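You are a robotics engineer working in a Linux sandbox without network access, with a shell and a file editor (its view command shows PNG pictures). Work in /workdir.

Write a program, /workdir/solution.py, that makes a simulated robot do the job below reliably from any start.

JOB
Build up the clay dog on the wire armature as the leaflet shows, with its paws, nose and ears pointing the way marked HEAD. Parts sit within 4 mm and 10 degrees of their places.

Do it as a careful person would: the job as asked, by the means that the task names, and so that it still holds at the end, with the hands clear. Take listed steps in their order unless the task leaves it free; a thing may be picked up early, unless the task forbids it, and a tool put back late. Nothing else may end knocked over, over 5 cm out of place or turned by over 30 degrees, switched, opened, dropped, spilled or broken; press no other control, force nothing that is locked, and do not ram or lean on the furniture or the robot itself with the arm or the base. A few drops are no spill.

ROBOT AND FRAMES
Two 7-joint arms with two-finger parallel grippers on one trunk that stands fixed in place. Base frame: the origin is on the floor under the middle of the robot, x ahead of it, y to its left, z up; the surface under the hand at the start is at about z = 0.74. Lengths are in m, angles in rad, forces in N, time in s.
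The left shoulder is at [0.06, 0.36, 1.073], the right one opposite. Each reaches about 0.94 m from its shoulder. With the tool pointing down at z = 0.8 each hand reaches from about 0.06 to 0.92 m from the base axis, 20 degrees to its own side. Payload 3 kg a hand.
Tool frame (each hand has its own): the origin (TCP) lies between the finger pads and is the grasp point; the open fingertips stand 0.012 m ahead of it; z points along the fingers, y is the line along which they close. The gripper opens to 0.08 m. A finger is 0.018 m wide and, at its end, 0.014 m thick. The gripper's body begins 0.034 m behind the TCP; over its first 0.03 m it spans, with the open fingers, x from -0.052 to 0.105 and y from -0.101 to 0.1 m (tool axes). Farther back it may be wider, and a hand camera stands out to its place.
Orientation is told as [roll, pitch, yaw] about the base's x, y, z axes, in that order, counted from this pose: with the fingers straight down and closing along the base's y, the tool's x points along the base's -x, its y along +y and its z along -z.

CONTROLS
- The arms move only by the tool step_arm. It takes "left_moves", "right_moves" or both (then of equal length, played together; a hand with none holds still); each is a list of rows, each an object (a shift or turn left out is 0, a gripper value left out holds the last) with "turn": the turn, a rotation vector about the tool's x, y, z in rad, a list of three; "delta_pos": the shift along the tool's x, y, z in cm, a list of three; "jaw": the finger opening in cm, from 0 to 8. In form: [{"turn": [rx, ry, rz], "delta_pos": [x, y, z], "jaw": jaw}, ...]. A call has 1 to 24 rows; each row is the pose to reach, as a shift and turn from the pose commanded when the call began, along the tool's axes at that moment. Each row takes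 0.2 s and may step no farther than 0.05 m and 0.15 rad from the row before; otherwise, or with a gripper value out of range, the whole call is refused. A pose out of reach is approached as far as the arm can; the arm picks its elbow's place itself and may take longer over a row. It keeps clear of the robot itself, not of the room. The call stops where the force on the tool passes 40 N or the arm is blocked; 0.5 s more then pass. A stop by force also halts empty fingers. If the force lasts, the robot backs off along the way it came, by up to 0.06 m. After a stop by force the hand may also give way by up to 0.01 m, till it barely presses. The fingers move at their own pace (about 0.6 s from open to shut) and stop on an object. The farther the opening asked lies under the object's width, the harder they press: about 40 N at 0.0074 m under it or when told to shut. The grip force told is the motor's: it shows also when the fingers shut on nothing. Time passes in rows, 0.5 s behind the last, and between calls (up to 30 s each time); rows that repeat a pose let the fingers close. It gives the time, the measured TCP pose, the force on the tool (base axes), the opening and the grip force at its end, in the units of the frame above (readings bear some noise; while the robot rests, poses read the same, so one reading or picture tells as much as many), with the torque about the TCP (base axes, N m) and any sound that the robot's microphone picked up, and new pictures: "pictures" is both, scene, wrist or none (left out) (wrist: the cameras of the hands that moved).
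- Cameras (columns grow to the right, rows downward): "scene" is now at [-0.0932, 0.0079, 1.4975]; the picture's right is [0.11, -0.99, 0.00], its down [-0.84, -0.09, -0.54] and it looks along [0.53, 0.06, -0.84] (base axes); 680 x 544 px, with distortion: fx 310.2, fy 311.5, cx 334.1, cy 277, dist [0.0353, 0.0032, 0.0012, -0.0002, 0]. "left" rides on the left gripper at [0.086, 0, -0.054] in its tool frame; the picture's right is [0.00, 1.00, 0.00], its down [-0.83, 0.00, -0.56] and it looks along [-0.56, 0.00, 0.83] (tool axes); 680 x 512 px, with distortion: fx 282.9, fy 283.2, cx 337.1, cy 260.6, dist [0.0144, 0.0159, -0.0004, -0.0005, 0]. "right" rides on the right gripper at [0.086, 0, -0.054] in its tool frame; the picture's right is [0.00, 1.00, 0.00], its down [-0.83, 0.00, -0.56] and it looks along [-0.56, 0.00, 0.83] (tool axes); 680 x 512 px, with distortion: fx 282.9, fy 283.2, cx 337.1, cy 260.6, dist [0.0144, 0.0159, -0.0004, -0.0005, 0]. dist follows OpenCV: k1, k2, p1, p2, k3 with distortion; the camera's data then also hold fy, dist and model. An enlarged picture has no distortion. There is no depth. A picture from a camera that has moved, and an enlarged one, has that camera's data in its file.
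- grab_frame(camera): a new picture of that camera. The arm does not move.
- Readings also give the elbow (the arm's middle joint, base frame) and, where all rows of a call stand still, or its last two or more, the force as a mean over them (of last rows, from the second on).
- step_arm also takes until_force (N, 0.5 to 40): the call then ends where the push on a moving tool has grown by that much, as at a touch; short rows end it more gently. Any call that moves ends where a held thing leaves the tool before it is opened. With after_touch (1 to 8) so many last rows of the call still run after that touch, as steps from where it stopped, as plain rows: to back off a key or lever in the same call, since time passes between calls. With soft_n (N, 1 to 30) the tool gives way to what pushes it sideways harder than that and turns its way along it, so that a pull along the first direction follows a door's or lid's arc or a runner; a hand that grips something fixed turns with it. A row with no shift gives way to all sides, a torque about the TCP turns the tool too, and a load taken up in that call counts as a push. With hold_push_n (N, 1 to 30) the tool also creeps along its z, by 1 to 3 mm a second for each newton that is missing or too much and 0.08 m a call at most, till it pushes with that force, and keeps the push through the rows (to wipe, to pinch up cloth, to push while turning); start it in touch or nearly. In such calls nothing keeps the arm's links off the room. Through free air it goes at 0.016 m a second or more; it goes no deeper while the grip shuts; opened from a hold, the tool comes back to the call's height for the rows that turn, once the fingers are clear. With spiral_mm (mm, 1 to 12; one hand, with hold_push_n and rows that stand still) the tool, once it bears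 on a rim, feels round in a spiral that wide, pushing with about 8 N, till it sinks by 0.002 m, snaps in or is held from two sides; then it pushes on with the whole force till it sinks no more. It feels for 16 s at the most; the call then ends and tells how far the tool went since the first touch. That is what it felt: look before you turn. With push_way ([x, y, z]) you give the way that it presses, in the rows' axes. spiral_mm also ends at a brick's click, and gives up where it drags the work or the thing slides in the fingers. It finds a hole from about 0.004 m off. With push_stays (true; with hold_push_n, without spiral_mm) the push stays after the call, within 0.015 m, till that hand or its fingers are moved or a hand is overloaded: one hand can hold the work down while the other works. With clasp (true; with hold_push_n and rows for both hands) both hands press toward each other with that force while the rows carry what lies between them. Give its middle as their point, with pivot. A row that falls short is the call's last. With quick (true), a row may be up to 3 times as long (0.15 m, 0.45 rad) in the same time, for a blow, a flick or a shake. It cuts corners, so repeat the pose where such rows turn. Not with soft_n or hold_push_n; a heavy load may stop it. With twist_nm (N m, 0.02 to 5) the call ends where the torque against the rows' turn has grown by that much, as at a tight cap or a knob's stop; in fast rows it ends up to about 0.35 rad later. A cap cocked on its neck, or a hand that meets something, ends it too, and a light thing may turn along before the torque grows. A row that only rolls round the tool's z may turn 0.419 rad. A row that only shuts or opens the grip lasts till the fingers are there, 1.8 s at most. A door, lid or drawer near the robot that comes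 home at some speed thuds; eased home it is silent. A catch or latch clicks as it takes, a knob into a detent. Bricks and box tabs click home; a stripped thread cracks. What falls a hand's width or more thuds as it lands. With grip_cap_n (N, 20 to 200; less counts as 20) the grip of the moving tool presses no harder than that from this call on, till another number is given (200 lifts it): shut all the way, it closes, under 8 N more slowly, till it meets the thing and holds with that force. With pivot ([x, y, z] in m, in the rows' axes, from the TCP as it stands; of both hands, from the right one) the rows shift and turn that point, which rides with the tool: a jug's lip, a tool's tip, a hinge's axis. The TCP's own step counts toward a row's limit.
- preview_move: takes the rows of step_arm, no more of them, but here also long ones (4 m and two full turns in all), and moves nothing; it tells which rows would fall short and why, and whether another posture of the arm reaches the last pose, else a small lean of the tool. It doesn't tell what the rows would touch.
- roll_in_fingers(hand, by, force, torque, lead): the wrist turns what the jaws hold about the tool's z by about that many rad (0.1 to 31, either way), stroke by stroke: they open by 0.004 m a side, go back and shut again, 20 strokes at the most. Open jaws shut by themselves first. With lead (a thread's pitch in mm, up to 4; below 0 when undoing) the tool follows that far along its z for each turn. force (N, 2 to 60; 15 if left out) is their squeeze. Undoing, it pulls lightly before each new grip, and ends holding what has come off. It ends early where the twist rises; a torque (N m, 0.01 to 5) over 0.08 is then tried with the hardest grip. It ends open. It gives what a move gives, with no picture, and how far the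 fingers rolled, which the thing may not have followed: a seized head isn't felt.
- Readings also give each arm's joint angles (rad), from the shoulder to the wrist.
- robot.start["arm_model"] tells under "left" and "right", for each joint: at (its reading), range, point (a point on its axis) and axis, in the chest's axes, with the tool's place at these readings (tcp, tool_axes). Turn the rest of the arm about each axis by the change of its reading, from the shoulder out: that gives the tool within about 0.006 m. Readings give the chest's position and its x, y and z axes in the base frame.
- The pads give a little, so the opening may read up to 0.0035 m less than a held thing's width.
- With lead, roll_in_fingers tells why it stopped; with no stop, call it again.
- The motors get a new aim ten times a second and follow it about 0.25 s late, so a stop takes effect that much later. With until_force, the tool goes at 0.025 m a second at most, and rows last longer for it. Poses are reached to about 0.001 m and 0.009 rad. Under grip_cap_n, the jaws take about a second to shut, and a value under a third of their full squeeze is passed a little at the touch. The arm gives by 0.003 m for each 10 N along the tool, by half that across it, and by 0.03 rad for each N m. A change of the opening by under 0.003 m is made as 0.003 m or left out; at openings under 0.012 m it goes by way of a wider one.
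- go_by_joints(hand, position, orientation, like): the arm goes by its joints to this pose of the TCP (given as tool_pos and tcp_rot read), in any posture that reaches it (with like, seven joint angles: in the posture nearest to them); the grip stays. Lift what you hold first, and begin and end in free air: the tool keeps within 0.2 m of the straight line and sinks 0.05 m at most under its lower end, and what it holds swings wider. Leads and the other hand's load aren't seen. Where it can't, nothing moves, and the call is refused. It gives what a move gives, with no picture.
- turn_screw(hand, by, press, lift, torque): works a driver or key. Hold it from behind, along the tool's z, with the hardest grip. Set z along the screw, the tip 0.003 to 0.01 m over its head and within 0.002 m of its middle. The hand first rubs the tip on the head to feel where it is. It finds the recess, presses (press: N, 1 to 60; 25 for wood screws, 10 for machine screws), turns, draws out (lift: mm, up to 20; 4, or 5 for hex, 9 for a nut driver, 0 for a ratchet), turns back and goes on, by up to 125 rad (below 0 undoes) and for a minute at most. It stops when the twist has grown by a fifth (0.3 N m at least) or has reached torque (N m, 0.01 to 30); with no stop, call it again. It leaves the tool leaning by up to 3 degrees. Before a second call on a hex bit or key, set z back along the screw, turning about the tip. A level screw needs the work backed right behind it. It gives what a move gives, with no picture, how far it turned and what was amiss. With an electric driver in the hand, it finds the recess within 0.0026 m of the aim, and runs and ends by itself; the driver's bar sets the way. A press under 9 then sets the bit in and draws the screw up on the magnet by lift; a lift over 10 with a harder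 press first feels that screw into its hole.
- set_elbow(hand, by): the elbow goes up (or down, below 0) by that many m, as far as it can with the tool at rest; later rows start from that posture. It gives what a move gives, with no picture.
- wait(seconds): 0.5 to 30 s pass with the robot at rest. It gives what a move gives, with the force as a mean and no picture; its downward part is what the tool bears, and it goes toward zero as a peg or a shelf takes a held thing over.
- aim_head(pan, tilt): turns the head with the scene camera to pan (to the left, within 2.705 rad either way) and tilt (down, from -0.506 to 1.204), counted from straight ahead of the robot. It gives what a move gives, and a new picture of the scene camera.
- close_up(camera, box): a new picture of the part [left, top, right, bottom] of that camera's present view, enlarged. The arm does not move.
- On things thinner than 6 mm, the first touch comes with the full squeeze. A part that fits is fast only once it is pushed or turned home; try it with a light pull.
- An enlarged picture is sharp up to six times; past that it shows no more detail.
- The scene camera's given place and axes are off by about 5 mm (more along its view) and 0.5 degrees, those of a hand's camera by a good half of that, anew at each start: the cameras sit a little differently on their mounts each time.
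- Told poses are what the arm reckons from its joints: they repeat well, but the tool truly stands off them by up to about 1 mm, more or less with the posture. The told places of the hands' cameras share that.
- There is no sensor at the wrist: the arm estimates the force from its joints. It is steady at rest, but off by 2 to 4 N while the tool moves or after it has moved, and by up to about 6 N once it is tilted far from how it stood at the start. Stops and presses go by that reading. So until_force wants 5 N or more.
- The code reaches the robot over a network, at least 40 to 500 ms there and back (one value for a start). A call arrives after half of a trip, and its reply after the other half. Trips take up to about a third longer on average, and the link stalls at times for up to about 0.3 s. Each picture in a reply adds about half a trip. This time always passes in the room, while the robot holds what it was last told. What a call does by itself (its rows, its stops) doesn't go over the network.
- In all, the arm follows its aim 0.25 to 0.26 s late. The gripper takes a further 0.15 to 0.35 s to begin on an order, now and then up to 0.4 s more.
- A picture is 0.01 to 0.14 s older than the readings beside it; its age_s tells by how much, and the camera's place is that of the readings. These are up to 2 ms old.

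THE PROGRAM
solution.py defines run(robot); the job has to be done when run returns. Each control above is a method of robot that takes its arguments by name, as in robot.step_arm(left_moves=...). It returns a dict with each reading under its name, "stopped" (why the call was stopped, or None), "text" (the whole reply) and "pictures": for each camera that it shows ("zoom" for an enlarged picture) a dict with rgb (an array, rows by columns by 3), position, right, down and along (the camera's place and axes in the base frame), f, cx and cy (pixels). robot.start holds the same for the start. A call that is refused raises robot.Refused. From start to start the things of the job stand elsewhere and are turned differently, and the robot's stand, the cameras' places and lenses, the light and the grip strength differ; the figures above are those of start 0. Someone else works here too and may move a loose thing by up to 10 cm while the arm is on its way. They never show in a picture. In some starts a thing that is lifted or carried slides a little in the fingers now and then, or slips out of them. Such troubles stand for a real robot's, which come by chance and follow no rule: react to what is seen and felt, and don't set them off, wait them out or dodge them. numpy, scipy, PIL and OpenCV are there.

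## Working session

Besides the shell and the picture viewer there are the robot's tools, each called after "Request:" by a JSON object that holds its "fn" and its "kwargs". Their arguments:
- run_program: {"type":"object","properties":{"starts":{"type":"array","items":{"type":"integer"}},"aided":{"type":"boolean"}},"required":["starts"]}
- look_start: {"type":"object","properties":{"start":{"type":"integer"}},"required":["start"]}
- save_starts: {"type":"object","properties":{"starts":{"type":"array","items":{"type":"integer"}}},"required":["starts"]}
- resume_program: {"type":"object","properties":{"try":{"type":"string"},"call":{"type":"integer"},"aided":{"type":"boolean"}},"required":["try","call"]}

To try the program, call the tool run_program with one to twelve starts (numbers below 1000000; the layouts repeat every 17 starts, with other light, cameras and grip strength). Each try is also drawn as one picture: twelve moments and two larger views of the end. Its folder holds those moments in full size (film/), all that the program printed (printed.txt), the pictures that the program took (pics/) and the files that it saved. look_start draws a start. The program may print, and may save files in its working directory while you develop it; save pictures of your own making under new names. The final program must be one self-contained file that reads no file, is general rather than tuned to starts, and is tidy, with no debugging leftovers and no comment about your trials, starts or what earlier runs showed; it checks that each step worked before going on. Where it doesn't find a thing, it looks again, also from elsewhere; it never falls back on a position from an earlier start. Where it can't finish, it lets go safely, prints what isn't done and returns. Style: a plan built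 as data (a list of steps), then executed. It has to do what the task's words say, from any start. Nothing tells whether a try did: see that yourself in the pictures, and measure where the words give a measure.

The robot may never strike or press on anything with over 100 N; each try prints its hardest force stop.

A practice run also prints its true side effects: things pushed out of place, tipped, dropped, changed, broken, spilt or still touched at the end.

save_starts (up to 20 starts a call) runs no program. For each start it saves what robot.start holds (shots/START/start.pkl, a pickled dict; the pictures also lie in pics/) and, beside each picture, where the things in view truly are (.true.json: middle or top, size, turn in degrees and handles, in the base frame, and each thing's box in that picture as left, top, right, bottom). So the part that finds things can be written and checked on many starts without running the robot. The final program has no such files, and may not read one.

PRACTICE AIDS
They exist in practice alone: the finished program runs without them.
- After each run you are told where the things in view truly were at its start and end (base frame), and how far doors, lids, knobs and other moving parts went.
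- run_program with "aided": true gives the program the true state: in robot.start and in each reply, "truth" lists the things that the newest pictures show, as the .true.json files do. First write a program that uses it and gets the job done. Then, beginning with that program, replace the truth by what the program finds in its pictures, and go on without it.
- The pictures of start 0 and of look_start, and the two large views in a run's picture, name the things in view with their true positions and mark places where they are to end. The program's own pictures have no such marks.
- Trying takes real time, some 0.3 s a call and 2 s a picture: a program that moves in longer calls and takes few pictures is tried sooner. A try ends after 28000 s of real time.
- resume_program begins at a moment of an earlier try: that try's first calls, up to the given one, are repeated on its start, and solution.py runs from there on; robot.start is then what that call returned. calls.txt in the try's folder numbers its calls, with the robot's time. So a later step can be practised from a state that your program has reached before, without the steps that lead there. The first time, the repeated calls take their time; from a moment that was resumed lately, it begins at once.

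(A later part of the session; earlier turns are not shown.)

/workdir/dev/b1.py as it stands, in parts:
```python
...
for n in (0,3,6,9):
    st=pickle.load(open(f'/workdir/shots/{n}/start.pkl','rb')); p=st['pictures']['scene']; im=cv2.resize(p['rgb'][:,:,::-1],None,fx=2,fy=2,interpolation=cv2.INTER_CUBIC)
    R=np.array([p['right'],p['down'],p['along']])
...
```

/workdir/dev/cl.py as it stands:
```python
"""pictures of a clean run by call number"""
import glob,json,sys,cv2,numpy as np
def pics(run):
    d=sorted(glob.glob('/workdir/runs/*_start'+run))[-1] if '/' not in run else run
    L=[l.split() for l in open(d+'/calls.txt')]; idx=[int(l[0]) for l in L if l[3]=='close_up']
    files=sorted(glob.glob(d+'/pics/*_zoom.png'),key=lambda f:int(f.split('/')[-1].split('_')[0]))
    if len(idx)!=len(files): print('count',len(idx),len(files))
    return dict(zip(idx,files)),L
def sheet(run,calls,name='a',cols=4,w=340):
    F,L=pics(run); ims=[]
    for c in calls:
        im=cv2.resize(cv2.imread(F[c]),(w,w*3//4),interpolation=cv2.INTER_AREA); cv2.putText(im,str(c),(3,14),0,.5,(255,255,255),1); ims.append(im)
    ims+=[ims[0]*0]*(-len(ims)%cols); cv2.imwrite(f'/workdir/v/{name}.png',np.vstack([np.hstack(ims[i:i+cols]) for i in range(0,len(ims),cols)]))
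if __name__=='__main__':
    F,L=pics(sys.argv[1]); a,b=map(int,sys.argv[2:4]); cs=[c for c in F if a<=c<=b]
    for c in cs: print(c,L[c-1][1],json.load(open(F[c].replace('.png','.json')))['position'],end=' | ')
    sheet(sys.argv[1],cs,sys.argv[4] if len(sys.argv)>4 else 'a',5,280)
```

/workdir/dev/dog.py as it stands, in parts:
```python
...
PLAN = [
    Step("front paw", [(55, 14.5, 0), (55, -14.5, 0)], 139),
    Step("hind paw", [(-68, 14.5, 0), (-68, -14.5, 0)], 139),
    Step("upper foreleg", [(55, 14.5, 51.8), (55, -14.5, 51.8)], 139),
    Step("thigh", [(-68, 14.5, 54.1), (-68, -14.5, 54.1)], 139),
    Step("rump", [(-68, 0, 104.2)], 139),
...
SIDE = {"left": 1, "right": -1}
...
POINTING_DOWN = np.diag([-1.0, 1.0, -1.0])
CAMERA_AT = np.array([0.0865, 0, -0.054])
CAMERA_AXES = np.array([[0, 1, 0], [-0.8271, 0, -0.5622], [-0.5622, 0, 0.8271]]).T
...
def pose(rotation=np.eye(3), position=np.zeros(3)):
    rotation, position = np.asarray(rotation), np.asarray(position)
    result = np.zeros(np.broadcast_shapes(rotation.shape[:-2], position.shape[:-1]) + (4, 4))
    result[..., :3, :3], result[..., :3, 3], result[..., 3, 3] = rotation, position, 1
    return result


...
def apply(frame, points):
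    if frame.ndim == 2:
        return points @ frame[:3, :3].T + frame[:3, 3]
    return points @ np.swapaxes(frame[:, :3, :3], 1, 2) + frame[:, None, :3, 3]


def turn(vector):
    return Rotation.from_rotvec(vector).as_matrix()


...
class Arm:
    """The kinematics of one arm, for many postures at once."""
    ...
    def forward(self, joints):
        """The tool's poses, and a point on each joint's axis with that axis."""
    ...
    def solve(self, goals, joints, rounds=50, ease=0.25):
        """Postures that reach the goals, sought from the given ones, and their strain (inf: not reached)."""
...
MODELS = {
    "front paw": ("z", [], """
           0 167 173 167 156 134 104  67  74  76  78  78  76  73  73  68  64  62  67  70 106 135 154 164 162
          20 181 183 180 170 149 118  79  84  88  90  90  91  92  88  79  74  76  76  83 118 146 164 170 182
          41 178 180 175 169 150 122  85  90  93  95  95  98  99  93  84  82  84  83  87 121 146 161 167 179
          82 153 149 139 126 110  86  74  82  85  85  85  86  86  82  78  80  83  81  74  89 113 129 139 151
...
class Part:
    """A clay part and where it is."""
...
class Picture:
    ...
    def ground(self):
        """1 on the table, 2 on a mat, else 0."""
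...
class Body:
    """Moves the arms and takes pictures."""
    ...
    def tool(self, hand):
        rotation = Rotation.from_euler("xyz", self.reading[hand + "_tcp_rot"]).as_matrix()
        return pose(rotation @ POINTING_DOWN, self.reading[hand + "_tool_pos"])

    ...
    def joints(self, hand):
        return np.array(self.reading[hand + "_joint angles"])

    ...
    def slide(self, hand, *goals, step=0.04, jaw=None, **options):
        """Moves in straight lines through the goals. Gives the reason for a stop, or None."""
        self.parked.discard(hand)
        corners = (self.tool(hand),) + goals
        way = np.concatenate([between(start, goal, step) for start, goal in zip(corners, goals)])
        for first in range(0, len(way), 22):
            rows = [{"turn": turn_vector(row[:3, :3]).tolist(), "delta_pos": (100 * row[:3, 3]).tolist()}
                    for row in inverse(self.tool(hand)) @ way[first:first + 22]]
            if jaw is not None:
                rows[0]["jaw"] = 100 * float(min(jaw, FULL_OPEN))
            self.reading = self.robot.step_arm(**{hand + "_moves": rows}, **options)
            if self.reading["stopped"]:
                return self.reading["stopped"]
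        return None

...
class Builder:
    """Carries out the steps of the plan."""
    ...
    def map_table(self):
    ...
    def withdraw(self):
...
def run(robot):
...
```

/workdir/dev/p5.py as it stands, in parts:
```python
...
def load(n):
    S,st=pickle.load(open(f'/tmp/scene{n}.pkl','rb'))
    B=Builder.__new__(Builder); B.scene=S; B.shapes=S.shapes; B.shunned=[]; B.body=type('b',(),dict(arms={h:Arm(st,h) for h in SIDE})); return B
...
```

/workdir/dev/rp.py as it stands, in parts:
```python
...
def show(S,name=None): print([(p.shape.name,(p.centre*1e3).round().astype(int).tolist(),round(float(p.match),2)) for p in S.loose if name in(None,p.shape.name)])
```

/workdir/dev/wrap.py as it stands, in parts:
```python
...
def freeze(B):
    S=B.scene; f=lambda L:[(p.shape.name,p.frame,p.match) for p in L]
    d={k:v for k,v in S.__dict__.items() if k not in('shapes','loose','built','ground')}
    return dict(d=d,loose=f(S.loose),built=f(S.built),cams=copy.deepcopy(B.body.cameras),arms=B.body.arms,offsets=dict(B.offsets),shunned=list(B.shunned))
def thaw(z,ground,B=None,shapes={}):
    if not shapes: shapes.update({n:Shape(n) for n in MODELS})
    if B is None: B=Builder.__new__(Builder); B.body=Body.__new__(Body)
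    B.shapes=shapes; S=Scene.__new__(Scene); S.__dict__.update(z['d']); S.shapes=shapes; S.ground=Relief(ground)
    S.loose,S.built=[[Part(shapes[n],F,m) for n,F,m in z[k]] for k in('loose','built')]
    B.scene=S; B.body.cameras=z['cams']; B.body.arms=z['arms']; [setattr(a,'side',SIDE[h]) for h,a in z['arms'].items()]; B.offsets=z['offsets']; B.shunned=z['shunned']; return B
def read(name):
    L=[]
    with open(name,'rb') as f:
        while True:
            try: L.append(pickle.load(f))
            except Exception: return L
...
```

View /workdir/v/a.png

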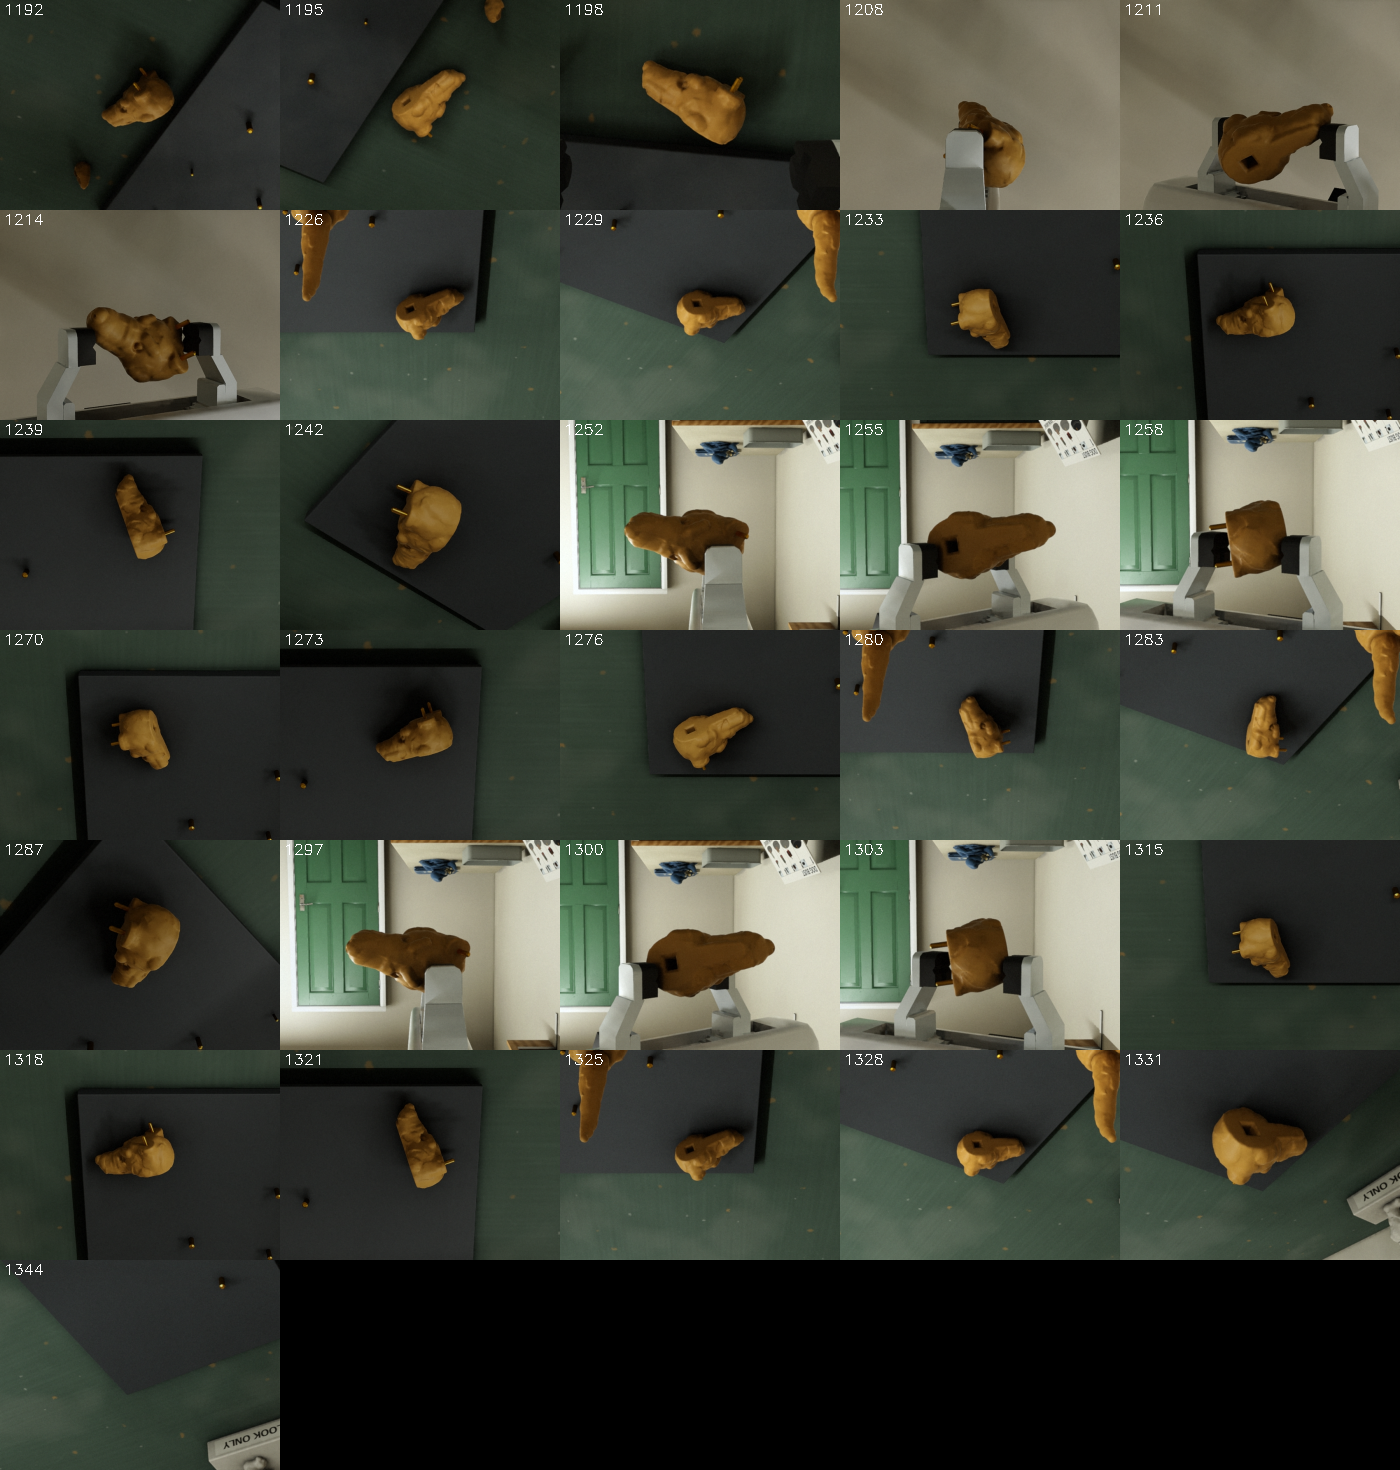

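View /workdir/v/b.png

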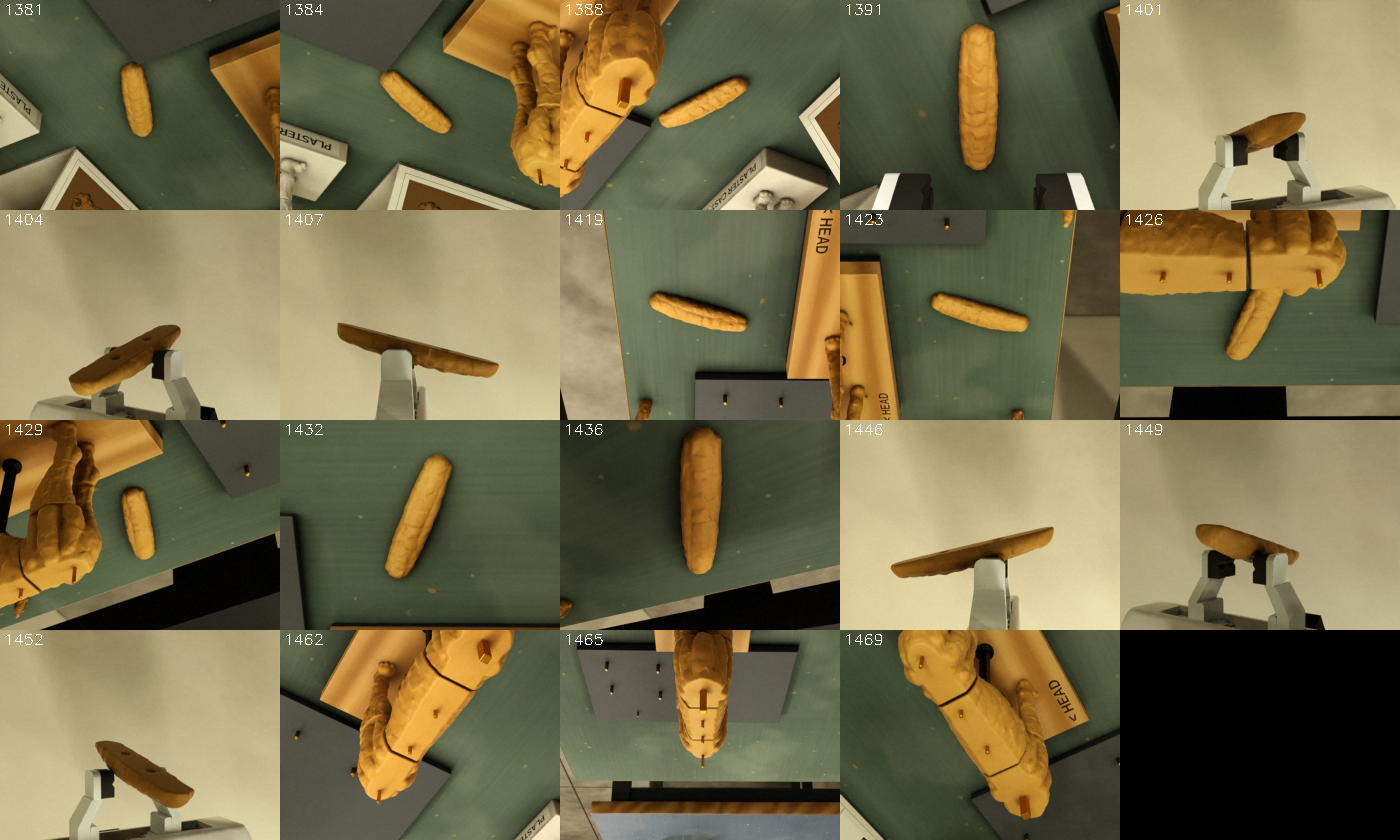

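```bash
cd /workdir/dev; export OMP_NUM_THREADS=1 OPENBLAS_NUM_THREADS=1; cat > l1.py <<'E'
"""opening over time for each hold"""
from rp import *
import os
H=[]
for d in sorted(glob.glob('/workdir/runs/0[12]*')):
    if not os.path.exists(d+'/rec.pkl') or not os.path.exists(d+'/log.txt') or d.split('/')[-1]<'015': continue
    L=wrap.read(d+'/rec.pkl'); log=open(d+'/log.txt').read().split('\n'); moves=[(int(l.split()[0]),l) for l in log if ' move ' in l and 'no move' not in l]
    cur=None
    for i,(n,kw,r) in enumerate(L):
        if isinstance(r,str) or 'time_s' not in r or 'left_grip_width' not in r: continue
        if n=='step_arm' and 'grip_cap_n' in kw:
            h='left' if 'left_moves' in kw else 'right'; jaw=kw[h+'_moves'][0]['jaw']
            if cur: H.append(cur); cur=None
            if jaw==0:
                m=[l for k,l in moves if k<=i]; cur=dict(run=d[-12:],i=i,h=h,rows=[],move=m[-1] if m else '',left=None)
        if cur:
            h=cur['h']; cur['rows'].append((r['time_s'],r[h+'_grip_width'],r[h+'_grip_force'],r[h+'_tool_pos'][2],n[0]))
            if cur['left'] is None and ('left the tool' in (r.get('stopped') or '') or r[h+'_grip_width']<.004): cur['left']=len(cur['rows'])-1
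pickle.dump(H,open('holds.pkl','wb')); print(len(H))
for c in H:
    if c['left'] is not None and c['left']>1:
        R=c['rows'][:c['left']+1]; m=re.search(r'move (.*?) (seat|stage) (\S+) . w(\d+).*?up *(\d+)',c['move'])
        print(c['run'][1:3]+c['run'][9:],c['i'],m.groups() if m else '',' '.join('%s%.0f:%.1f'%(k,t-R[0][0],w*1e3) for t,w,f,z,k in R),'z%.2f'%R[-1][3])
E
python3 l1.py
```

```text
939
15119 1425 ('neck', 'seat', '6.1', '37', '95') s0:32.0 w1:32.0 s2:32.0 s5:32.0 g8:32.0 g10:32.0 w11:32.0 g15:32.0 w17:32.0 g20:16.4 z1.17
15119 1608 ('neck', 'stage', '6.5', '38', '95') s0:31.6 w1:31.6 s2:31.6 s6:31.6 g9:31.6 g12:31.6 w13:31.6 g17:31.6 w18:31.6 g21:13.0 z1.17
15122 471 ('hind paw', 'seat', '5.3', '25', '0') s0:23.8 w1:23.8 s2:23.8 s5:23.5 g8:23.5 g10:23.5 w12:23.5 g15:16.2 z1.17
15124 1024 ('thigh', 'stage', '10.9', '16', '179') s0:12.9 w1:12.9 s2:0.0 z0.81
15127 920 ('breast', 'seat', '3.4', '49', '0') s0:50.2 w1:50.2 s2:50.2 s6:50.2 g7:50.2 g10:50.2 w11:50.2 g15:50.2 w16:50.2 g20:50.2 w22:50.2 g25:50.2 g28:48.2 s30:48.2 s32:48.2 s33:48.2 s34:48.2 s35:48.2 s36:48.2 s37:48.2 s38:48.2 s40:48.2 s41:48.2 s42:48.0 s44:45.4 s45:23.3 z0.95
16136 828 ('rump', 'seat', '1.6', '56', '1') s0:55.5 w1:55.5 s2:36.0 z0.80
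16147 1027 ('breast', 'seat', '4.7', '47', '0') s0:49.2 w1:49.2 s2:49.2 s5:49.2 g8:49.2 g11:49.2 w12:49.2 g16:49.2 w17:49.2 g21:49.2 w22:49.2 g26:49.2 g28:49.2 s31:45.2 s32:45.2 s32:45.6 s33:33.6 z0.96
18185 279 ('front paw', 'stage', '1.0', '16', '0') s0:16.6 w1:16.6 s2:16.6 s4:2.1 z0.94
22140 747 ('thigh', 'stage', '8.4', '40', '79') s0:37.1 w1:37.1 s2:37.1 s6:37.1 g7:0.0 z1.19
22171 709 ('thigh', 'stage', '10.9', '41', '0') s0:39.2 w1:39.2 s2:39.2 s4:21.3 z1.00
22171 793 ('thigh', 'stage', '13.0', '39', '79') s0:36.7 w1:36.7 s2:36.7 s6:36.7 g8:36.7 g11:36.7 w12:36.7 g17:36.7 w18:36.7 g22:36.7 w23:36.7 g26:36.7 g26:36.7 g30:36.7 w31:31.1 g32:1.1 z1.17
22171 1029 ('upper foreleg', 'stage', '2.4', '51', '86') s0:49.8 w1:49.8 s2:44.8 s3:32.2 z0.79
22175 1198 ('upper foreleg', 'stage', '13.9', '24', '85') s0:20.9 w1:20.9 s3:20.2 s6:20.2 g9:20.2 g12:20.2 w13:20.2 g18:20.2 w19:20.2 g24:20.2 w25:20.2 g30:20.2 g31:20.2 g35:20.2 w36:20.2 g39:5.4 z1.17
22182 729 ('thigh', 'stage', '12.0', '28', '86') s0:23.0 w1:23.0 s2:0.0 z0.79
```

```bash
cd /workdir/dev; export OMP_NUM_THREADS=1 OPENBLAS_NUM_THREADS=1; cat > l2.py <<'E'
from rp import *
H=pickle.load(open('holds.pkl','rb')); logs={}
for c in H:
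    d=glob.glob('/workdir/runs/*'+c['run'])[0]
    if d not in logs: logs[d]=open(d+'/log.txt').read().split('\n')
    c['dir']=d; g=[l for l in logs[d] if l.startswith('%d '%(c['i']+1)) and ' grasp ' in l]
    m=re.search(r'move (.*?) (seat|stage) (\S+) . w(\d+).*?up *(\d+)',c['move'])
    c['ok']=bool(g and m)
    if not c['ok']: continue
    a=g[0].split(); c['plan'],c['got']=float(a[4]),float(a[5]); c['name'],c['kind'],c['cost'],c['up']=m[1],m[2],float(m[3]),int(m[5])
    c['lifted']=max(r[3] for r in c['rows'])>c['rows'][0][3]+.02; c['high']=max(r[3] for r in c['rows'])>1.15
    ms=[l for l in logs[d] if ' measure ' in l and c['i']<int(l.split()[0])<c['i']+25]
    c['shift']=np.array(eval(re.search(r'\[.*\]',ms[0])[0])) if ms and c['high'] else None
    w=[r[1] for r in c['rows'][:c['left']]]; c['drop']=(w[0]-min(w[:4]))*1e3 if w else 0
H=[c for c in H if c['ok'] and c['lifted']]
if __name__=='__main__':
  dev=np.array([c['got']-c['plan'] for c in H]); fell=np.array([c['left'] is not None for c in H]); air=np.array([c['left'] is not None and c['rows'][c['left']][3]>1.1 for c in H])
  mv=np.array([c['shift'] is not None and (np.linalg.norm(c['shift'][:2])>9) for c in H])
  b=[-6,-4,-3,-2.5,-2,-1.5,-1,-.5,0,.5,1,2,5]
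  for lo,hi in zip(b,b[1:]): m=(dev>=lo)&(dev<hi); print(lo,m.sum(),'fell',fell[m].sum(),'air',air[m].sum(),'moved',mv[m].sum())
  for n in MODELS: m=np.array([c['name']==n for c in H]); print(n,m.sum(),np.percentile(dev[m],[2,10,50,90,98]).round(1))
  for c,x in zip(H,dev):
    if x<-2 or c['drop']>.25: print(c['run'][1:3]+c['run'][9:],c['i'],c['name'],c['up'],c['cost'],c['plan'],round(x,1),'drop%.1f'%c['drop'],'FELL' if c['left'] is not None else '',None if c['shift'] is None else c['shift'].round().astype(int).tolist())
E
python3 l2.py
```

```text
Traceback (most recent call last):
  File "/workdir/dev/l2.py", line 4, in <module>
    d=glob.glob('/workdir/runs/*'+c['run'])[0]
      ~~~~~~~~~~~~~~~~~~~~~~~~~~~~~~~~~~~~~^^^
IndexError: list index out of range
```

```bash
cd /workdir/dev; export OMP_NUM_THREADS=1 OPENBLAS_NUM_THREADS=1; sed -i "s|d=glob.glob('/workdir/runs/\*'+c\['run'\])\[0\]|d='/workdir/runs/'+c['run'].strip('/')|" l2.py; python3 l2.py
```

```text
-6 3 fell 2 air 1 moved 0
-4 5 fell 1 air 1 moved 2
-3 9 fell 3 air 2 moved 0
-2.5 22 fell 0 air 0 moved 2
-2 76 fell 0 air 0 moved 2
-1.5 234 fell 2 air 1 moved 1
-1 245 fell 1 air 0 moved 0
-0.5 129 fell 1 air 0 moved 1
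0 73 fell 1 air 0 moved 1
0.5 45 fell 1 air 0 moved 0
1 17 fell 0 air 0 moved 0
2 1 fell 1 air 0 moved 0
front paw 84 [-1.1 -1.  -0.5  0.1  0.4]
hind paw 130 [-1.4 -1.3 -1.   0.1  0.5]
upper foreleg 181 [-3.3 -2.2 -1.5 -0.5  0.2]
thigh 126 [-2.8 -1.7 -0.7  0.6  1.1]
rump 33 [-0.7 -0.4  0.   0.8  0.9]
breast 30 [-0.9 -0.5  0.9  1.2  1.9]
ribcage 37 [-1.6 -1.  -0.6  0.3  0.9]
back strip 45 [-2.3 -1.7 -1.2 -0.8 -0.2]
tail 27 [-0.1  0.1  0.3  0.5  0.6]
neck 38 [-5.3 -1.7 -0.9 -0.6 -0.3]
head 39 [-1.8 -1.2 -0.7 -0.1 -0.1]
ear 90 [-1.5 -1.4 -1.1 -0.9 -0.8]
15119 1425 neck 95 6.1 37.0 -5.0 drop0.0 FELL None
15119 1608 neck 95 6.5 37.7 -6.1 drop0.0 FELL None
15122 471 hind paw 0 5.3 25.0 -1.2 drop0.3 FELL None
15122 986 thigh 0 4.6 28.2 -3.0 drop0.0  [-1, 0, -7, -2, 2, 0]
15122 1245 back strip 1 4.3 27.8 -2.3 drop0.0  [-4, 2, 6, 0, 0, -5]
15122 1565 ear 99 13.3 14.3 -1.4 drop0.3  [1, 0, -5, 0, -1, 0]
15124 274 front paw 0 7.0 17.5 -2.3 drop0.0  [-12, -7, 2, 5, -10, -1]
15124 461 hind paw 90 7.5 25.1 -1.0 drop0.4  [0, -2, 3, 1, 0, -1]
15124 788 thigh 82 7.0 40.8 -2.7 drop0.0  [2, 7, -4, -5, 1, 0]
15124 1024 thigh 179 10.9 15.6 -2.7 drop0.0 FELL None
16136 763 thigh 0 4.3 40.6 -1.2 drop0.7  [0, 3, 1, -3, 0, -2]
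16136 1662 ear 1 1.3 14.9 -1.0 drop0.3  [-1, -1, 4, 1, 1, 0]
16137 759 thigh 0 3.1 24.1 -0.4 drop0.3  [0, 0, 0, 0, -1, 0]
16137 1255 neck 0 2.9 33.5 -0.5 drop0.5  [0, 0, -4, -1, 0, 0]
16141 1293 ribcage 85 5.6 46.3 -1.5 drop0.3  [2, 5, 1, -2, 1, -2]
16147 832 thigh 79 8.5 38.2 -2.2 drop0.0  [-9, -7, 12, 7, -6, 0]
17155 553 upper foreleg 86 10.2 24.3 -1.9 drop1.9  [8, -1, 15, 2, 9, -3]
17155 614 upper foreleg 85 13.5 24.5 -1.8 drop2.2  [7, 8, 17, -5, 7, -1]
17156 1072 back strip 1 5.1 27.8 -2.1 drop0.0  [0, 1, 6, 0, 1, -1]
17160 242 head 0 2.8 35.7 -0.6 drop0.4  [0, 0, 1, 2, 0, -1]
17162 199 back strip 0 5.2 25.5 -0.9 drop0.4  [-1, 0, 1, 0, -1, 0]
17166 979 rump 0 1.1 48.7 0.1 drop0.3  [0, 1, 2, -2, 1, -1]
17166 1399 neck 94 5.3 35.0 -1.7 drop0.6  [3, 0, -2, 0, 3, 0]
17168 628 upper foreleg 85 7.9 30.6 -2.0 drop0.5  [-2, -2, 7, 1, 0, 0]
18170 471 hind paw 0 5.3 25.0 -0.8 drop0.3  [1, 0, -1, 0, -1, 0]
18170 2494 ear 100 21.0 14.6 -2.2 drop0.0  [-3, 0, 16, 0, -2, 2]
18171 1457 head 1 2.3 35.8 -1.4 drop0.3  [2, 0, 0, 0, 1, 0]
18172 386 front paw 0 4.3 17.4 -0.3 drop0.3  [1, -1, 11, 1, 0, -1]
18172 675 upper foreleg 86 10.3 24.3 -1.6 drop1.7  [7, 1, 16, 0, 8, -2]
18172 735 upper foreleg 83 6.9 26.0 -4.2 drop2.1  [1, 3, -28, -4, 4, 2]
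18172 796 upper foreleg 83 8.5 23.0 0.2 drop4.5  [2, 4, -32, -3, 2, 5]
18172 1328 rump 0 1.6 48.4 -0.1 drop1.3  [0, -1, -8, 0, 0, -2]
18175 1064 thigh 82 11.0 40.1 -0.9 drop0.3  [0, 1, 0, 0, -1, 0]
18175 1515 head 0 1.8 35.7 -1.1 drop0.3  [0, 0, -1, -1, 0, -2]
18178 1125 back strip 3 14.1 23.3 -2.3 drop0.0  [3, -2, -1, 1, 0, -2]
18182 1231 head 23 2.4 39.6 -2.6 drop0.0  [4, 0, 3, 2, 2, -2]
18185 768 upper foreleg 85 10.0 22.2 -3.1 drop0.2  [-4, 0, 25, 1, -2, 3]
18185 1043 rump 1 1.2 48.4 0.3 drop1.4  [0, 1, -7, -2, 0, -2]
18185 1107 breast 0 3.6 50.4 0.4 drop1.0  [0, 0, 3, 1, 0, -5]
22140 341 upper foreleg 85 14.3 26.4 -2.3 drop0.0  [-3, -2, 3, 2, -1, -1]
22140 702 thigh 0 8.6 39.2 0.3 drop0.3  [0, 1, -1, 1, 1, -1]
22140 747 thigh 79 8.4 40.1 -3.0 drop0.0 FELL None
22141 408 upper foreleg 0 14.5 32.2 -2.4 drop0.2  [0, 5, -5, -2, -2, 0]
22171 198 upper foreleg 86 9.6 30.1 -2.1 drop0.0  [2, -1, -9, 1, 1, -1]
22171 402 upper foreleg 86 8.8 49.9 -0.6 drop1.1  [8, 4, -2, -1, -1, 0]
22171 793 thigh 79 13.0 39.4 -2.7 drop0.0 FELL [-1, 5, 7, -2, 0, 0]
22171 872 thigh 0 9.0 39.0 0.5 drop0.3  [0, -3, -3, 3, 0, -2]
22171 973 thigh 86 6.3 53.1 -1.9 drop0.8  [-6, 8, -2, -3, -2, 1]
22171 1029 upper foreleg 86 2.4 50.5 -0.7 drop5.0 FELL None
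22171 1120 upper foreleg 85 4.0 50.9 -3.3 drop0.0  [6, 14, 3, -7, 3, 1]
22171 1178 upper foreleg 83 11.6 24.1 -0.3 drop5.0  [4, 2, -36, 0, 3, 3]
22171 1235 upper foreleg 0 11.5 20.5 -2.3 drop0.0  [0, -4, -13, 1, 1, 0]
22173 307 upper foreleg 85 7.9 29.7 -2.3 drop0.0  [-1, -1, 2, 1, 0, 0]
22173 653 upper foreleg 85 10.9 31.7 -2.9 drop0.1  [-4, -6, 11, 4, -2, 0]
22173 782 upper foreleg 85 14.3 28.1 -2.5 drop0.2  [-1, 0, 5, 0, 0, 0]
22174 300 upper foreleg 85 10.9 24.9 -2.5 drop1.3  [-1, 0, 17, 1, 3, 0]
22174 357 upper foreleg 0 11.1 23.4 -2.3 drop0.0  [-1, 0, 10, 1, 2, 0]
22174 706 thigh 0 7.1 40.2 -1.6 drop0.4  [-1, 4, 4, -2, 0, -1]
22174 1007 upper foreleg 85 13.8 27.0 -2.9 drop0.7  [3, -3, 10, 1, 1, -1]
22175 295 upper foreleg 84 9.8 25.4 -3.4 drop1.5  [2, -2, -18, 1, 2, 3]
22175 939 thigh 82 6.3 38.3 0.2 drop0.4  [0, -3, 0, 4, 0, -2]
22175 1198 upper foreleg 85 13.9 24.4 -3.5 drop0.7 FELL [10, 12, 18, -9, 9, -2]
22181 193 upper foreleg 0 8.6 30.6 -2.2 drop0.0  [0, -2, 0, 1, 0, 0]
22181 293 upper foreleg 85 10.6 27.7 -2.2 drop0.0  [-1, -1, 4, 0, 0, -1]
22181 349 upper foreleg 0 8.2 31.2 -2.2 drop0.0  [0, -2, 0, 1, -1, 1]
22181 1268 upper foreleg 85 9.6 29.7 -2.2 drop0.0  [-1, -2, 1, 1, -1, -1]
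22182 225 upper foreleg 0 13.3 23.4 -2.8 drop0.0  [-3, 1, 16, 1, 1, -1]
22182 313 upper foreleg 85 7.4 30.4 -2.2 drop0.0  [-2, -3, 4, 2, -2, -2]
22182 415 upper foreleg 85 9.3 30.5 -2.3 drop0.0  [0, -1, 4, 0, -2, -2]
22182 729 thigh 86 12.0 27.8 -4.8 drop0.0 FELL None
22182 841 thigh 0 8.7 40.0 -2.2 drop0.0  [-2, 6, -3, -4, 1, -1]
22182 957 upper foreleg 85 13.3 28.4 -3.8 drop3.5  [-1, 0, 41, 0, 0, 1]
02t23 198 upper foreleg 0 13.6 30.1 -2.4 drop0.0  [5, -7, -39, 2, 5, -2]
02t40 928 thigh 0 6.2 39.1 0.9 drop0.5  [0, -1, 0, 2, 0, -1]
02t40 973 thigh 86 5.3 52.5 -0.4 drop0.3  [0, 2, 0, -1, 1, 0]
```

Request:
{"fn": "save_starts", "kwargs": {"starts": [205,212,196]}}

```text
shots/205: start.pkl, pics/000_scene.true.json, pics/000_right.true.json, pics/000_left.true.json
shots/212: start.pkl, pics/000_scene.true.json, pics/000_right.true.json, pics/000_left.true.json
shots/196: start.pkl, pics/000_scene.true.json, pics/000_right.true.json, pics/000_left.true.json
```

```bash
cd /workdir/dev; cat off.py; grep -h "PRINT Trying" ../runs/01[5-9]*/log.txt | sed 's/^.*PRINT Trying again, as //' | cut -c1-90 | sort | uniq -c | sort -rn; cat ../runs/02[13]*/printed.txt | grep Trying | cut -c18-110 | sort | uniq -c | sort -rn
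```

```text
import sys,time,glob,pickle; sys.path.insert(0,'/workdir/dev')
from dog import *
from rec import *
import dog
np.set_printoptions(precision=2,suppress=True,linewidth=200)
FIN=pickle.load(open('/workdir/dev/mod/final.pkl','rb'))
import lib
def true_pose(t): return lib.truth_frame(t)@pose(position=FIN[t['name'][5:].replace(' ','_')]['origin'])
def six1(M): return np.r_[np.degrees(turn_vector(M[:3,:3])),M[:3,3]*1e3].round(1).tolist()
def survey_pics(n):
    L=read(glob.glob(f'/workdir/runs/013_start{n}')[0]+'/rec.pkl'); st=unpack(L[0][2]); cams={h:Camera(st['pictures'][h]) for h in SIDE}
    P=[Picture(unpack(r)['pictures']['zoom'],cams[k['camera']]) for nm,k,r in L if nm=='close_up']
    for c in cams.values(): c.learn_colour([p for p in P if p.camera is c])
    return st,cams,P
STARTS=[102,105,107,110,112,113,116]
     23 no grip was found on the ear.
     11 no grip was found on the breast.
      7 the back strip sits badly in the fingers.
      6 the back strip is not seen in the fingers.
      5 the left hand did not get there: out of reach.
      4 the front paw sits badly in the fingers.
      4 the fingers missed the ribcage.
      3 the upper foreleg sits badly in the fingers.
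      3 the ear sits badly in the fingers.
      2 the left arm was stopped on its way: stopped (left hand): the held thing left the tool; th
      2 the fingers missed the thigh.
      2 the fingers missed the back strip.
      2 the back strip is not seen on its seat.
      1 the thigh slipped.
      1 the rump slipped.
      1 the rump sits badly in the fingers.
      1 the right hand did not get there: out of reach.
      1 the right arm was stopped on its way: stopped (right hand): the held thing left the tool; 
      1 the ribcage is no longer where it was.
      1 the left hand did not get there: stopped in row 1 (left hand): the held thing left the too
      1 the hind paw sits badly in the fingers.
      1 the front paw slipped.
      1 the fingers missed the neck.
      1 the fingers missed the hind paw.
      1 the fingers missed the head.
      1 the fingers missed the breast.
      5 the left hand did not get there: out of reach.
      4 the thigh slipped.
      2 the left arm was stopped on its way: stopped (left hand): the held thing left the tool; the c
      2 the hind paw slipped.
      2 the breast slipped.
      1 the upper foreleg slipped.
      1 the upper foreleg sits badly in the fingers.
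      1 the rump slipped.
      1 the right hand did not get there: stopped in row 3 (right hand): the force on the tool change
      1 the right hand did not get there: stopped in row 1 (right hand): the force on the tool change
      1 the right hand did not get there: out of reach.
      1 the neck slipped.
      1 the left hand did not get there: stopped in row 3 (left hand): the held thing left the tool; 
      1 the fingers missed the rump.
      1 the fingers missed the ribcage.
      1 the fingers missed the head.
      1 the fingers missed the ear.
      1 the fingers missed the breast.
```

```bash
cd /workdir/runs; python3 - <<'E'
import glob,re,os
code={'go_by_joints':'G','wait':'w','close_up':'P','step_arm':'S'}
for d in sorted(glob.glob('02[13]_*')):
    if not os.path.exists(d+'/calls.txt'): continue
    L=[l.split() for l in open(d+'/calls.txt')]; t=''.join(code.get(l[3],'?') for l in L); T=[float(l[1]) for l in L]
    picks=list(re.finditer(r'S+PS+w',t)); out=[]
    for m in picks:
        rest=t[m.end():m.end()+40]
        if not re.match(r'SSG+wPG+wPG+wPG+S{3,}wSS',rest):
            k=re.match(r'(.*?w)',rest).end(); out.append('%d:%s(%s)'%(m.end(),rest[:12],' '.join('%.1f'%(T[m.end()+i]-T[m.end()+i-1]) for i in range(min(k,4)))))
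    print(d,len(picks),[l[17:45].strip() for l in open(d+'/printed.txt') if 'Trying' in l]); print('    ',*out)
E
grep -l aided /workdir/runs/01[5-8]*/* 2>/dev/null | head -3; ls /workdir/runs | cut -d_ -f1 | uniq -c | tail -12
```

```text
021_start187 21 ['the fingers missed the ear.']
     1408:SwSGwPGwPGwP(1.4 1.2) 1483:SSwSSGwPGwPG(0.9 1.7 1.3)
021_start190 20 ['the left hand did not get th']
     281:SSwSSGwPGwPG(1.3 1.8 1.4) 1487:SSwSSGwPGwPG(1.1 1.5 1.3)
021_start192 26 ['the left hand did not get th', 'the thigh slipped.', 'the fingers missed the ribca']
     899:SSSwSSGwPGwP(1.3 2.0 1.6 1.4) 1202:SwSGwPGwPGGw(1.6 1.2) 1618:SSwSSGwPGwPG(1.0 1.2 1.3) 1731:SSwSSGwPGwPG(1.0 1.4 1.3)
021_start193 20 []
     330:SSwSSGwPGwPG(0.9 1.3 1.2) 1374:SSwSSGwPGwPG(0.9 1.1 1.1)
021_start194 25 ['the neck slipped.']
     475:SSwSSGwPGwPG(1.0 1.4 1.2) 506:SSwSSGwPGwPG(0.9 1.4 1.2) 933:SSwSSGwPGwPG(0.9 1.4 1.2) 1046:SSGGwPGwPGwP(1.3 2.9 3.0 2.9) 1402:SSSwSSGwPGwP(1.3 1.3 1.5 1.3)
021_start196 18 ['the thigh slipped.', 'the left arm was stopped on']
     311:SSwSSGwPGwPG(1.1 1.1 1.2) 599:SSwSSGwPGwPG(0.9 1.3 1.3) 836:SSwSSGwPGwPG(1.2 1.1 1.2) 900:SSSwSSGwPGwP(1.3 1.6 1.5 1.3) 1066:SSGGwPGwPGwP(1.3 3.1 3.4 2.7) 1483:SSwSSGwPGwPG(1.8 1.1 1.2)
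021_start197 21 ['the right hand did not get t']
     480:SSwSSGwPGwPG(0.7 1.0 1.1) 1521:SSwSSGwPGwPG(0.7 1.2 1.0)
021_start200 23 ['the thigh slipped.', 'the thigh slipped.', 'the breast slipped.']
     758:SSwSSGwPGGwP(1.4 1.3 1.1) 852:SSSwSSGwPGGw(1.4 1.4 1.8 1.1) 1055:SSSwSSGwPGwP(1.2 0.8 1.3 1.1)
021_start201 17 []
    
021_start203 28 []
     511:SSwSSGwPGwPG(0.9 1.3 1.3) 687:SSwSSGwPGwPG(1.1 1.4 1.2) 719:SSwSSGwPGwPG(0.9 1.4 1.2) 751:SSwSSGwPGwPG(0.9 1.8 1.2) 783:SSwSSGwPGwPG(1.0 1.3 1.3) 815:SSwSSGwPGwPG(1.7 1.3 1.2) 847:SSwSSGwPGwPG(0.9 1.4 1.2) 879:SSwSSGwPGwPG(0.9 1.8 1.2) 1439:SSwSSGwPGwPG(1.0 1.3 1.3) 1758:SSwSSGwPGwPG(1.2 1.3 1.3)
023_start204 25 ['the breast slipped.']
     266:SSwSSGwPGwPG(0.9 1.3 1.3) 555:SSwSSGwPGwPG(1.1 1.4 1.4) 958:SSSwSSGwPGwP(1.5 1.8 1.8 1.4) 1431:SSwSSGwPGwPG(1.1 1.4 1.7)
023_start205 20 ['the hind paw slipped.', 'the upper foreleg sits badly', 'the left hand did not get th', 'the left hand did not get th', 'the fingers missed the rump.', 'the left hand did not get th']
     429:SSwSSGwPGwPG(1.4 1.4 1.4) 677:SSGGwPGwPGwP(1.4 3.0 1.5 3.6) 740:SSGGwPGwPGwP(1.4 3.1 2.3 3.7) 1138:SwSGwPGwPGwP(1.5 1.3) 1440:SSGGwPGwPGwP(1.4 3.0 2.4 3.0)
023_start206 24 ['the upper foreleg slipped.']
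     614:SSwSSGwPGwPG(1.4 1.6 1.5) 831:SSwSSGwPGwPG(1.8 2.3 1.5) 1666:SSwSSGwPGwPG(1.1 1.6 1.5)
023_start207 20 ['the left hand did not get th', 'the right hand did not get t']
     331:SSwSSGwPGwPG(0.8 1.0 1.0) 589:SSwSSGwPGwPG(1.0 1.4 1.2)
023_start209 28 []
     1171:SSwSSGwPGwPG(1.0 1.5 1.4) 1751:SSwSSGwPGwPG(1.3 1.2 1.3) 1846:SSwSSGwPGwPG(1.2 1.4 1.3)
023_start211 21 []
     1529:SSwSSGwPGwPG(1.3 1.4 1.6)
023_start212 19 ['the left arm was stopped on']
     331:SSwSSGwPGwPG(1.0 1.4 1.3) 1335:SSGSwSGwPGwP(2.0 3.4 1.8 1.8)
023_start213 29 ['the right hand did not get t', 'the fingers missed the breas']
     569:SSwSSGwPGwPG(2.1 1.6 1.6) 779:SSwSSGwPGwPG(2.0 2.1 1.5) 811:SSwSSGwPGwPG(1.5 2.0 1.5) 1193:SwSGwPGwPGwP(1.9 1.7) 1707:SSwSSGwPGwPG(1.4 1.4 1.5) 1739:SSwSSGwPGwPG(1.2 1.6 1.6) 1771:SSwSSGwPGwPG(1.3 1.6 1.7)
023_start214 25 ['the hind paw slipped.', 'the rump slipped.', 'the fingers missed the head.']
     363:SSSwSSGwPGwP(1.2 1.7 1.2 1.1) 964:SSwSSGwPGGwP(1.0 1.5 1.3) 1011:SSSwSSGwPGwP(1.4 2.0 1.8 1.3) 1465:SwSGwPGGwPGw(1.7 1.5) 1761:SSwSSGwPGwPG(1.1 1.4 1.3)
      2 012
      7 013
      2 014
      6 015
      7 016
     10 017
     10 018
      1 019
      1 020
     10 021
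     10 022
     12 023
```

```bash
cd /workdir/dev; export OMP_NUM_THREADS=1 OPENBLAS_NUM_THREADS=1; cat > shadow.py <<'E'
"""dev only: runs dog.py against the pictures of a clean run, with ideal kinematics"""
from rp import *
import cl,json,copy,os
class Lost(Exception): pass
class Shadow:
    class Refused(Exception): pass
    def __init__(s,run):
        s.F,s.L=cl.pics(run); n=run.split('start')[-1]; s.start=pickle.load(open(f'/workdir/shots/{n}/start.pkl','rb')); s.r={k:v for k,v in s.start.items() if k!='pictures'}; s.r['stopped']=None
        s.arms={h:Arm(s.start,h) for h in SIDE}; s.J={c:json.load(open(f.replace('.png','.json'))) for c,f in s.F.items()}; s.n=0; s.used=set(); s.width=.03
    def tool(s,h): b=Body.__new__(Body); b.reading=s.r; return b.tool(h)
    def put(s,h,T,q):
        s.r=dict(s.r); s.r[h+'_tool_pos']=T[:3,3].tolist(); s.r[h+'_tcp_rot']=Rotation.from_matrix(T[:3,:3]@POINTING_DOWN).as_euler('xyz').tolist(); s.r[h+'_joint angles']=q.tolist(); return s.r
    def wait(s,**k): return s.r
    def go_by_joints(s,hand,position,orientation,like): q=np.array(like); return s.put(hand,s.arms[hand].forward(q[None])[0][0],q)
    def step_arm(s,**k):
        h='left' if 'left_moves' in k else 'right'; T0=s.tool(h); q=np.array(s.r[h+'_joint angles'])[None]; T=T0; jaw=None
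        for row in k[h+'_moves']:
            T=T0@pose(turn(row.get('turn',[0,0,0.])),np.array(row.get('delta_pos',[0,0,0]))/100); q,_=s.arms[h].solve(T[None],q,10,.005); jaw=row.get('jaw',jaw)
        s.put(h,T,q[0])
        if jaw is not None: s.r[h+'_grip_width']=jaw/100 if jaw else s.width; s.r[h+'_grip_force']=0 if jaw else 25
        return s.r
    def shot(s,c):
        j=dict(s.J[c]); j['rgb']=np.array(Image.open(s.F[c]).convert('RGB')); return j
    def close_up(s,camera,box):
        T=s.tool(camera); eye=apply(T,CAMERA_AT); ax=T[:3,:3]@CAMERA_AXES[:,2]; c0=[c for c in s.F if c not in s.used]
        d=[np.linalg.norm(eye-s.J[c]['position'])+.2*np.linalg.norm(ax-s.J[c]['along'])+1e-5*k for k,c in enumerate(c0[:50])]; k=int(np.argmin(d))
        if d[k]>.012: raise Lost('no picture near call %d: %.3f'%(c0[0],d[k]))
        c=c0[k]; s.used.add(c); s.n=c; s.last=getattr(s,'last',[])+[c]; return dict(s.r,pictures=dict(zoom=s.shot(c)))
    def skip_to(s,c): s.used={k for k in s.F if k<c}
def mapped(run):
    f='/workdir/dev/ses/shadow_%s.pkl'%run.split('start')[-1]; rb=Shadow(run); B=Builder(rb)
    if not os.path.exists(f):
        B.withdraw(); B.map_table(); pickle.dump((wrap.freeze(B),B.scene.ground.heights),open(f,'wb'))
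    z,g=pickle.load(open(f,'rb')); wrap.thaw(z,g,B); return rb,B
def build_upto(B,name):
    S=B.scene
    for st in PLAN:
        if st.part==name: return st
        S.loose=[p for p in S.loose if p.shape.name!=st.part]; S.built+=[Part(B.shapes[st.part],S.armature@pose(position=np.array(x)/1e3)) for x in st.seats]
if __name__=='__main__':
    rb,B=mapped(sys.argv[1]); show(B.scene); print(rb.n)
E
(python3 shadow.py 205 & python3 shadow.py 212; wait)
```

```text
[('ribcage', [376, -72, 773], 0.72), ('breast', [362, 119, 766], 0.66), ('rump', [674, -175, 764], 0.67), ('head', [485, 464, 756], 0.73), ('neck', [448, 226, 773], 0.8), ('back strip', [627, -82, 753], 0.9), ('thigh', [590, -168, 782], 0.78), ('thigh', [550, -349, 771], 0.88), ('upper foreleg', [638, 331, 768], 0.83), ('upper foreleg', [635, 247, 768], 0.86), ('hind paw', [403, -237, 780], 0.83), ('hind paw', [481, -386, 768], 0.83), ('front paw', [307, 392, 764], 0.81), ('front paw', [336, 3, 764], 0.84), ('tail', [625, -242, 762], 0.86), ('ear', [382, 468, 751], 0.85), ('ear', [278, 210, 751], 0.76)]
144
[('ribcage', [358, -64, 772], 0.72), ('breast', [615, 116, 767], 0.72), ('rump', [564, -194, 775], 0.68), ('head', [419, 407, 755], 0.79), ('neck', [663, 267, 762], 0.85), ('back strip', [649, -98, 747], 0.88), ('thigh', [659, -248, 770], 0.88), ('thigh', [421, -424, 770], 0.83), ('upper foreleg', [497, 417, 751], 0.88), ('upper foreleg', [614, -6, 768], 0.91), ('hind paw', [605, -344, 779], 0.87), ('hind paw', [557, -409, 767], 0.83), ('front paw', [305, 360, 764], 0.87), ('front paw', [367, 64, 764], 0.89), ('tail', [279, -210, 762], 0.83), ('ear', [299, 198, 752], 0.85), ('ear', [303, 143, 751], 0.86)]
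174
```

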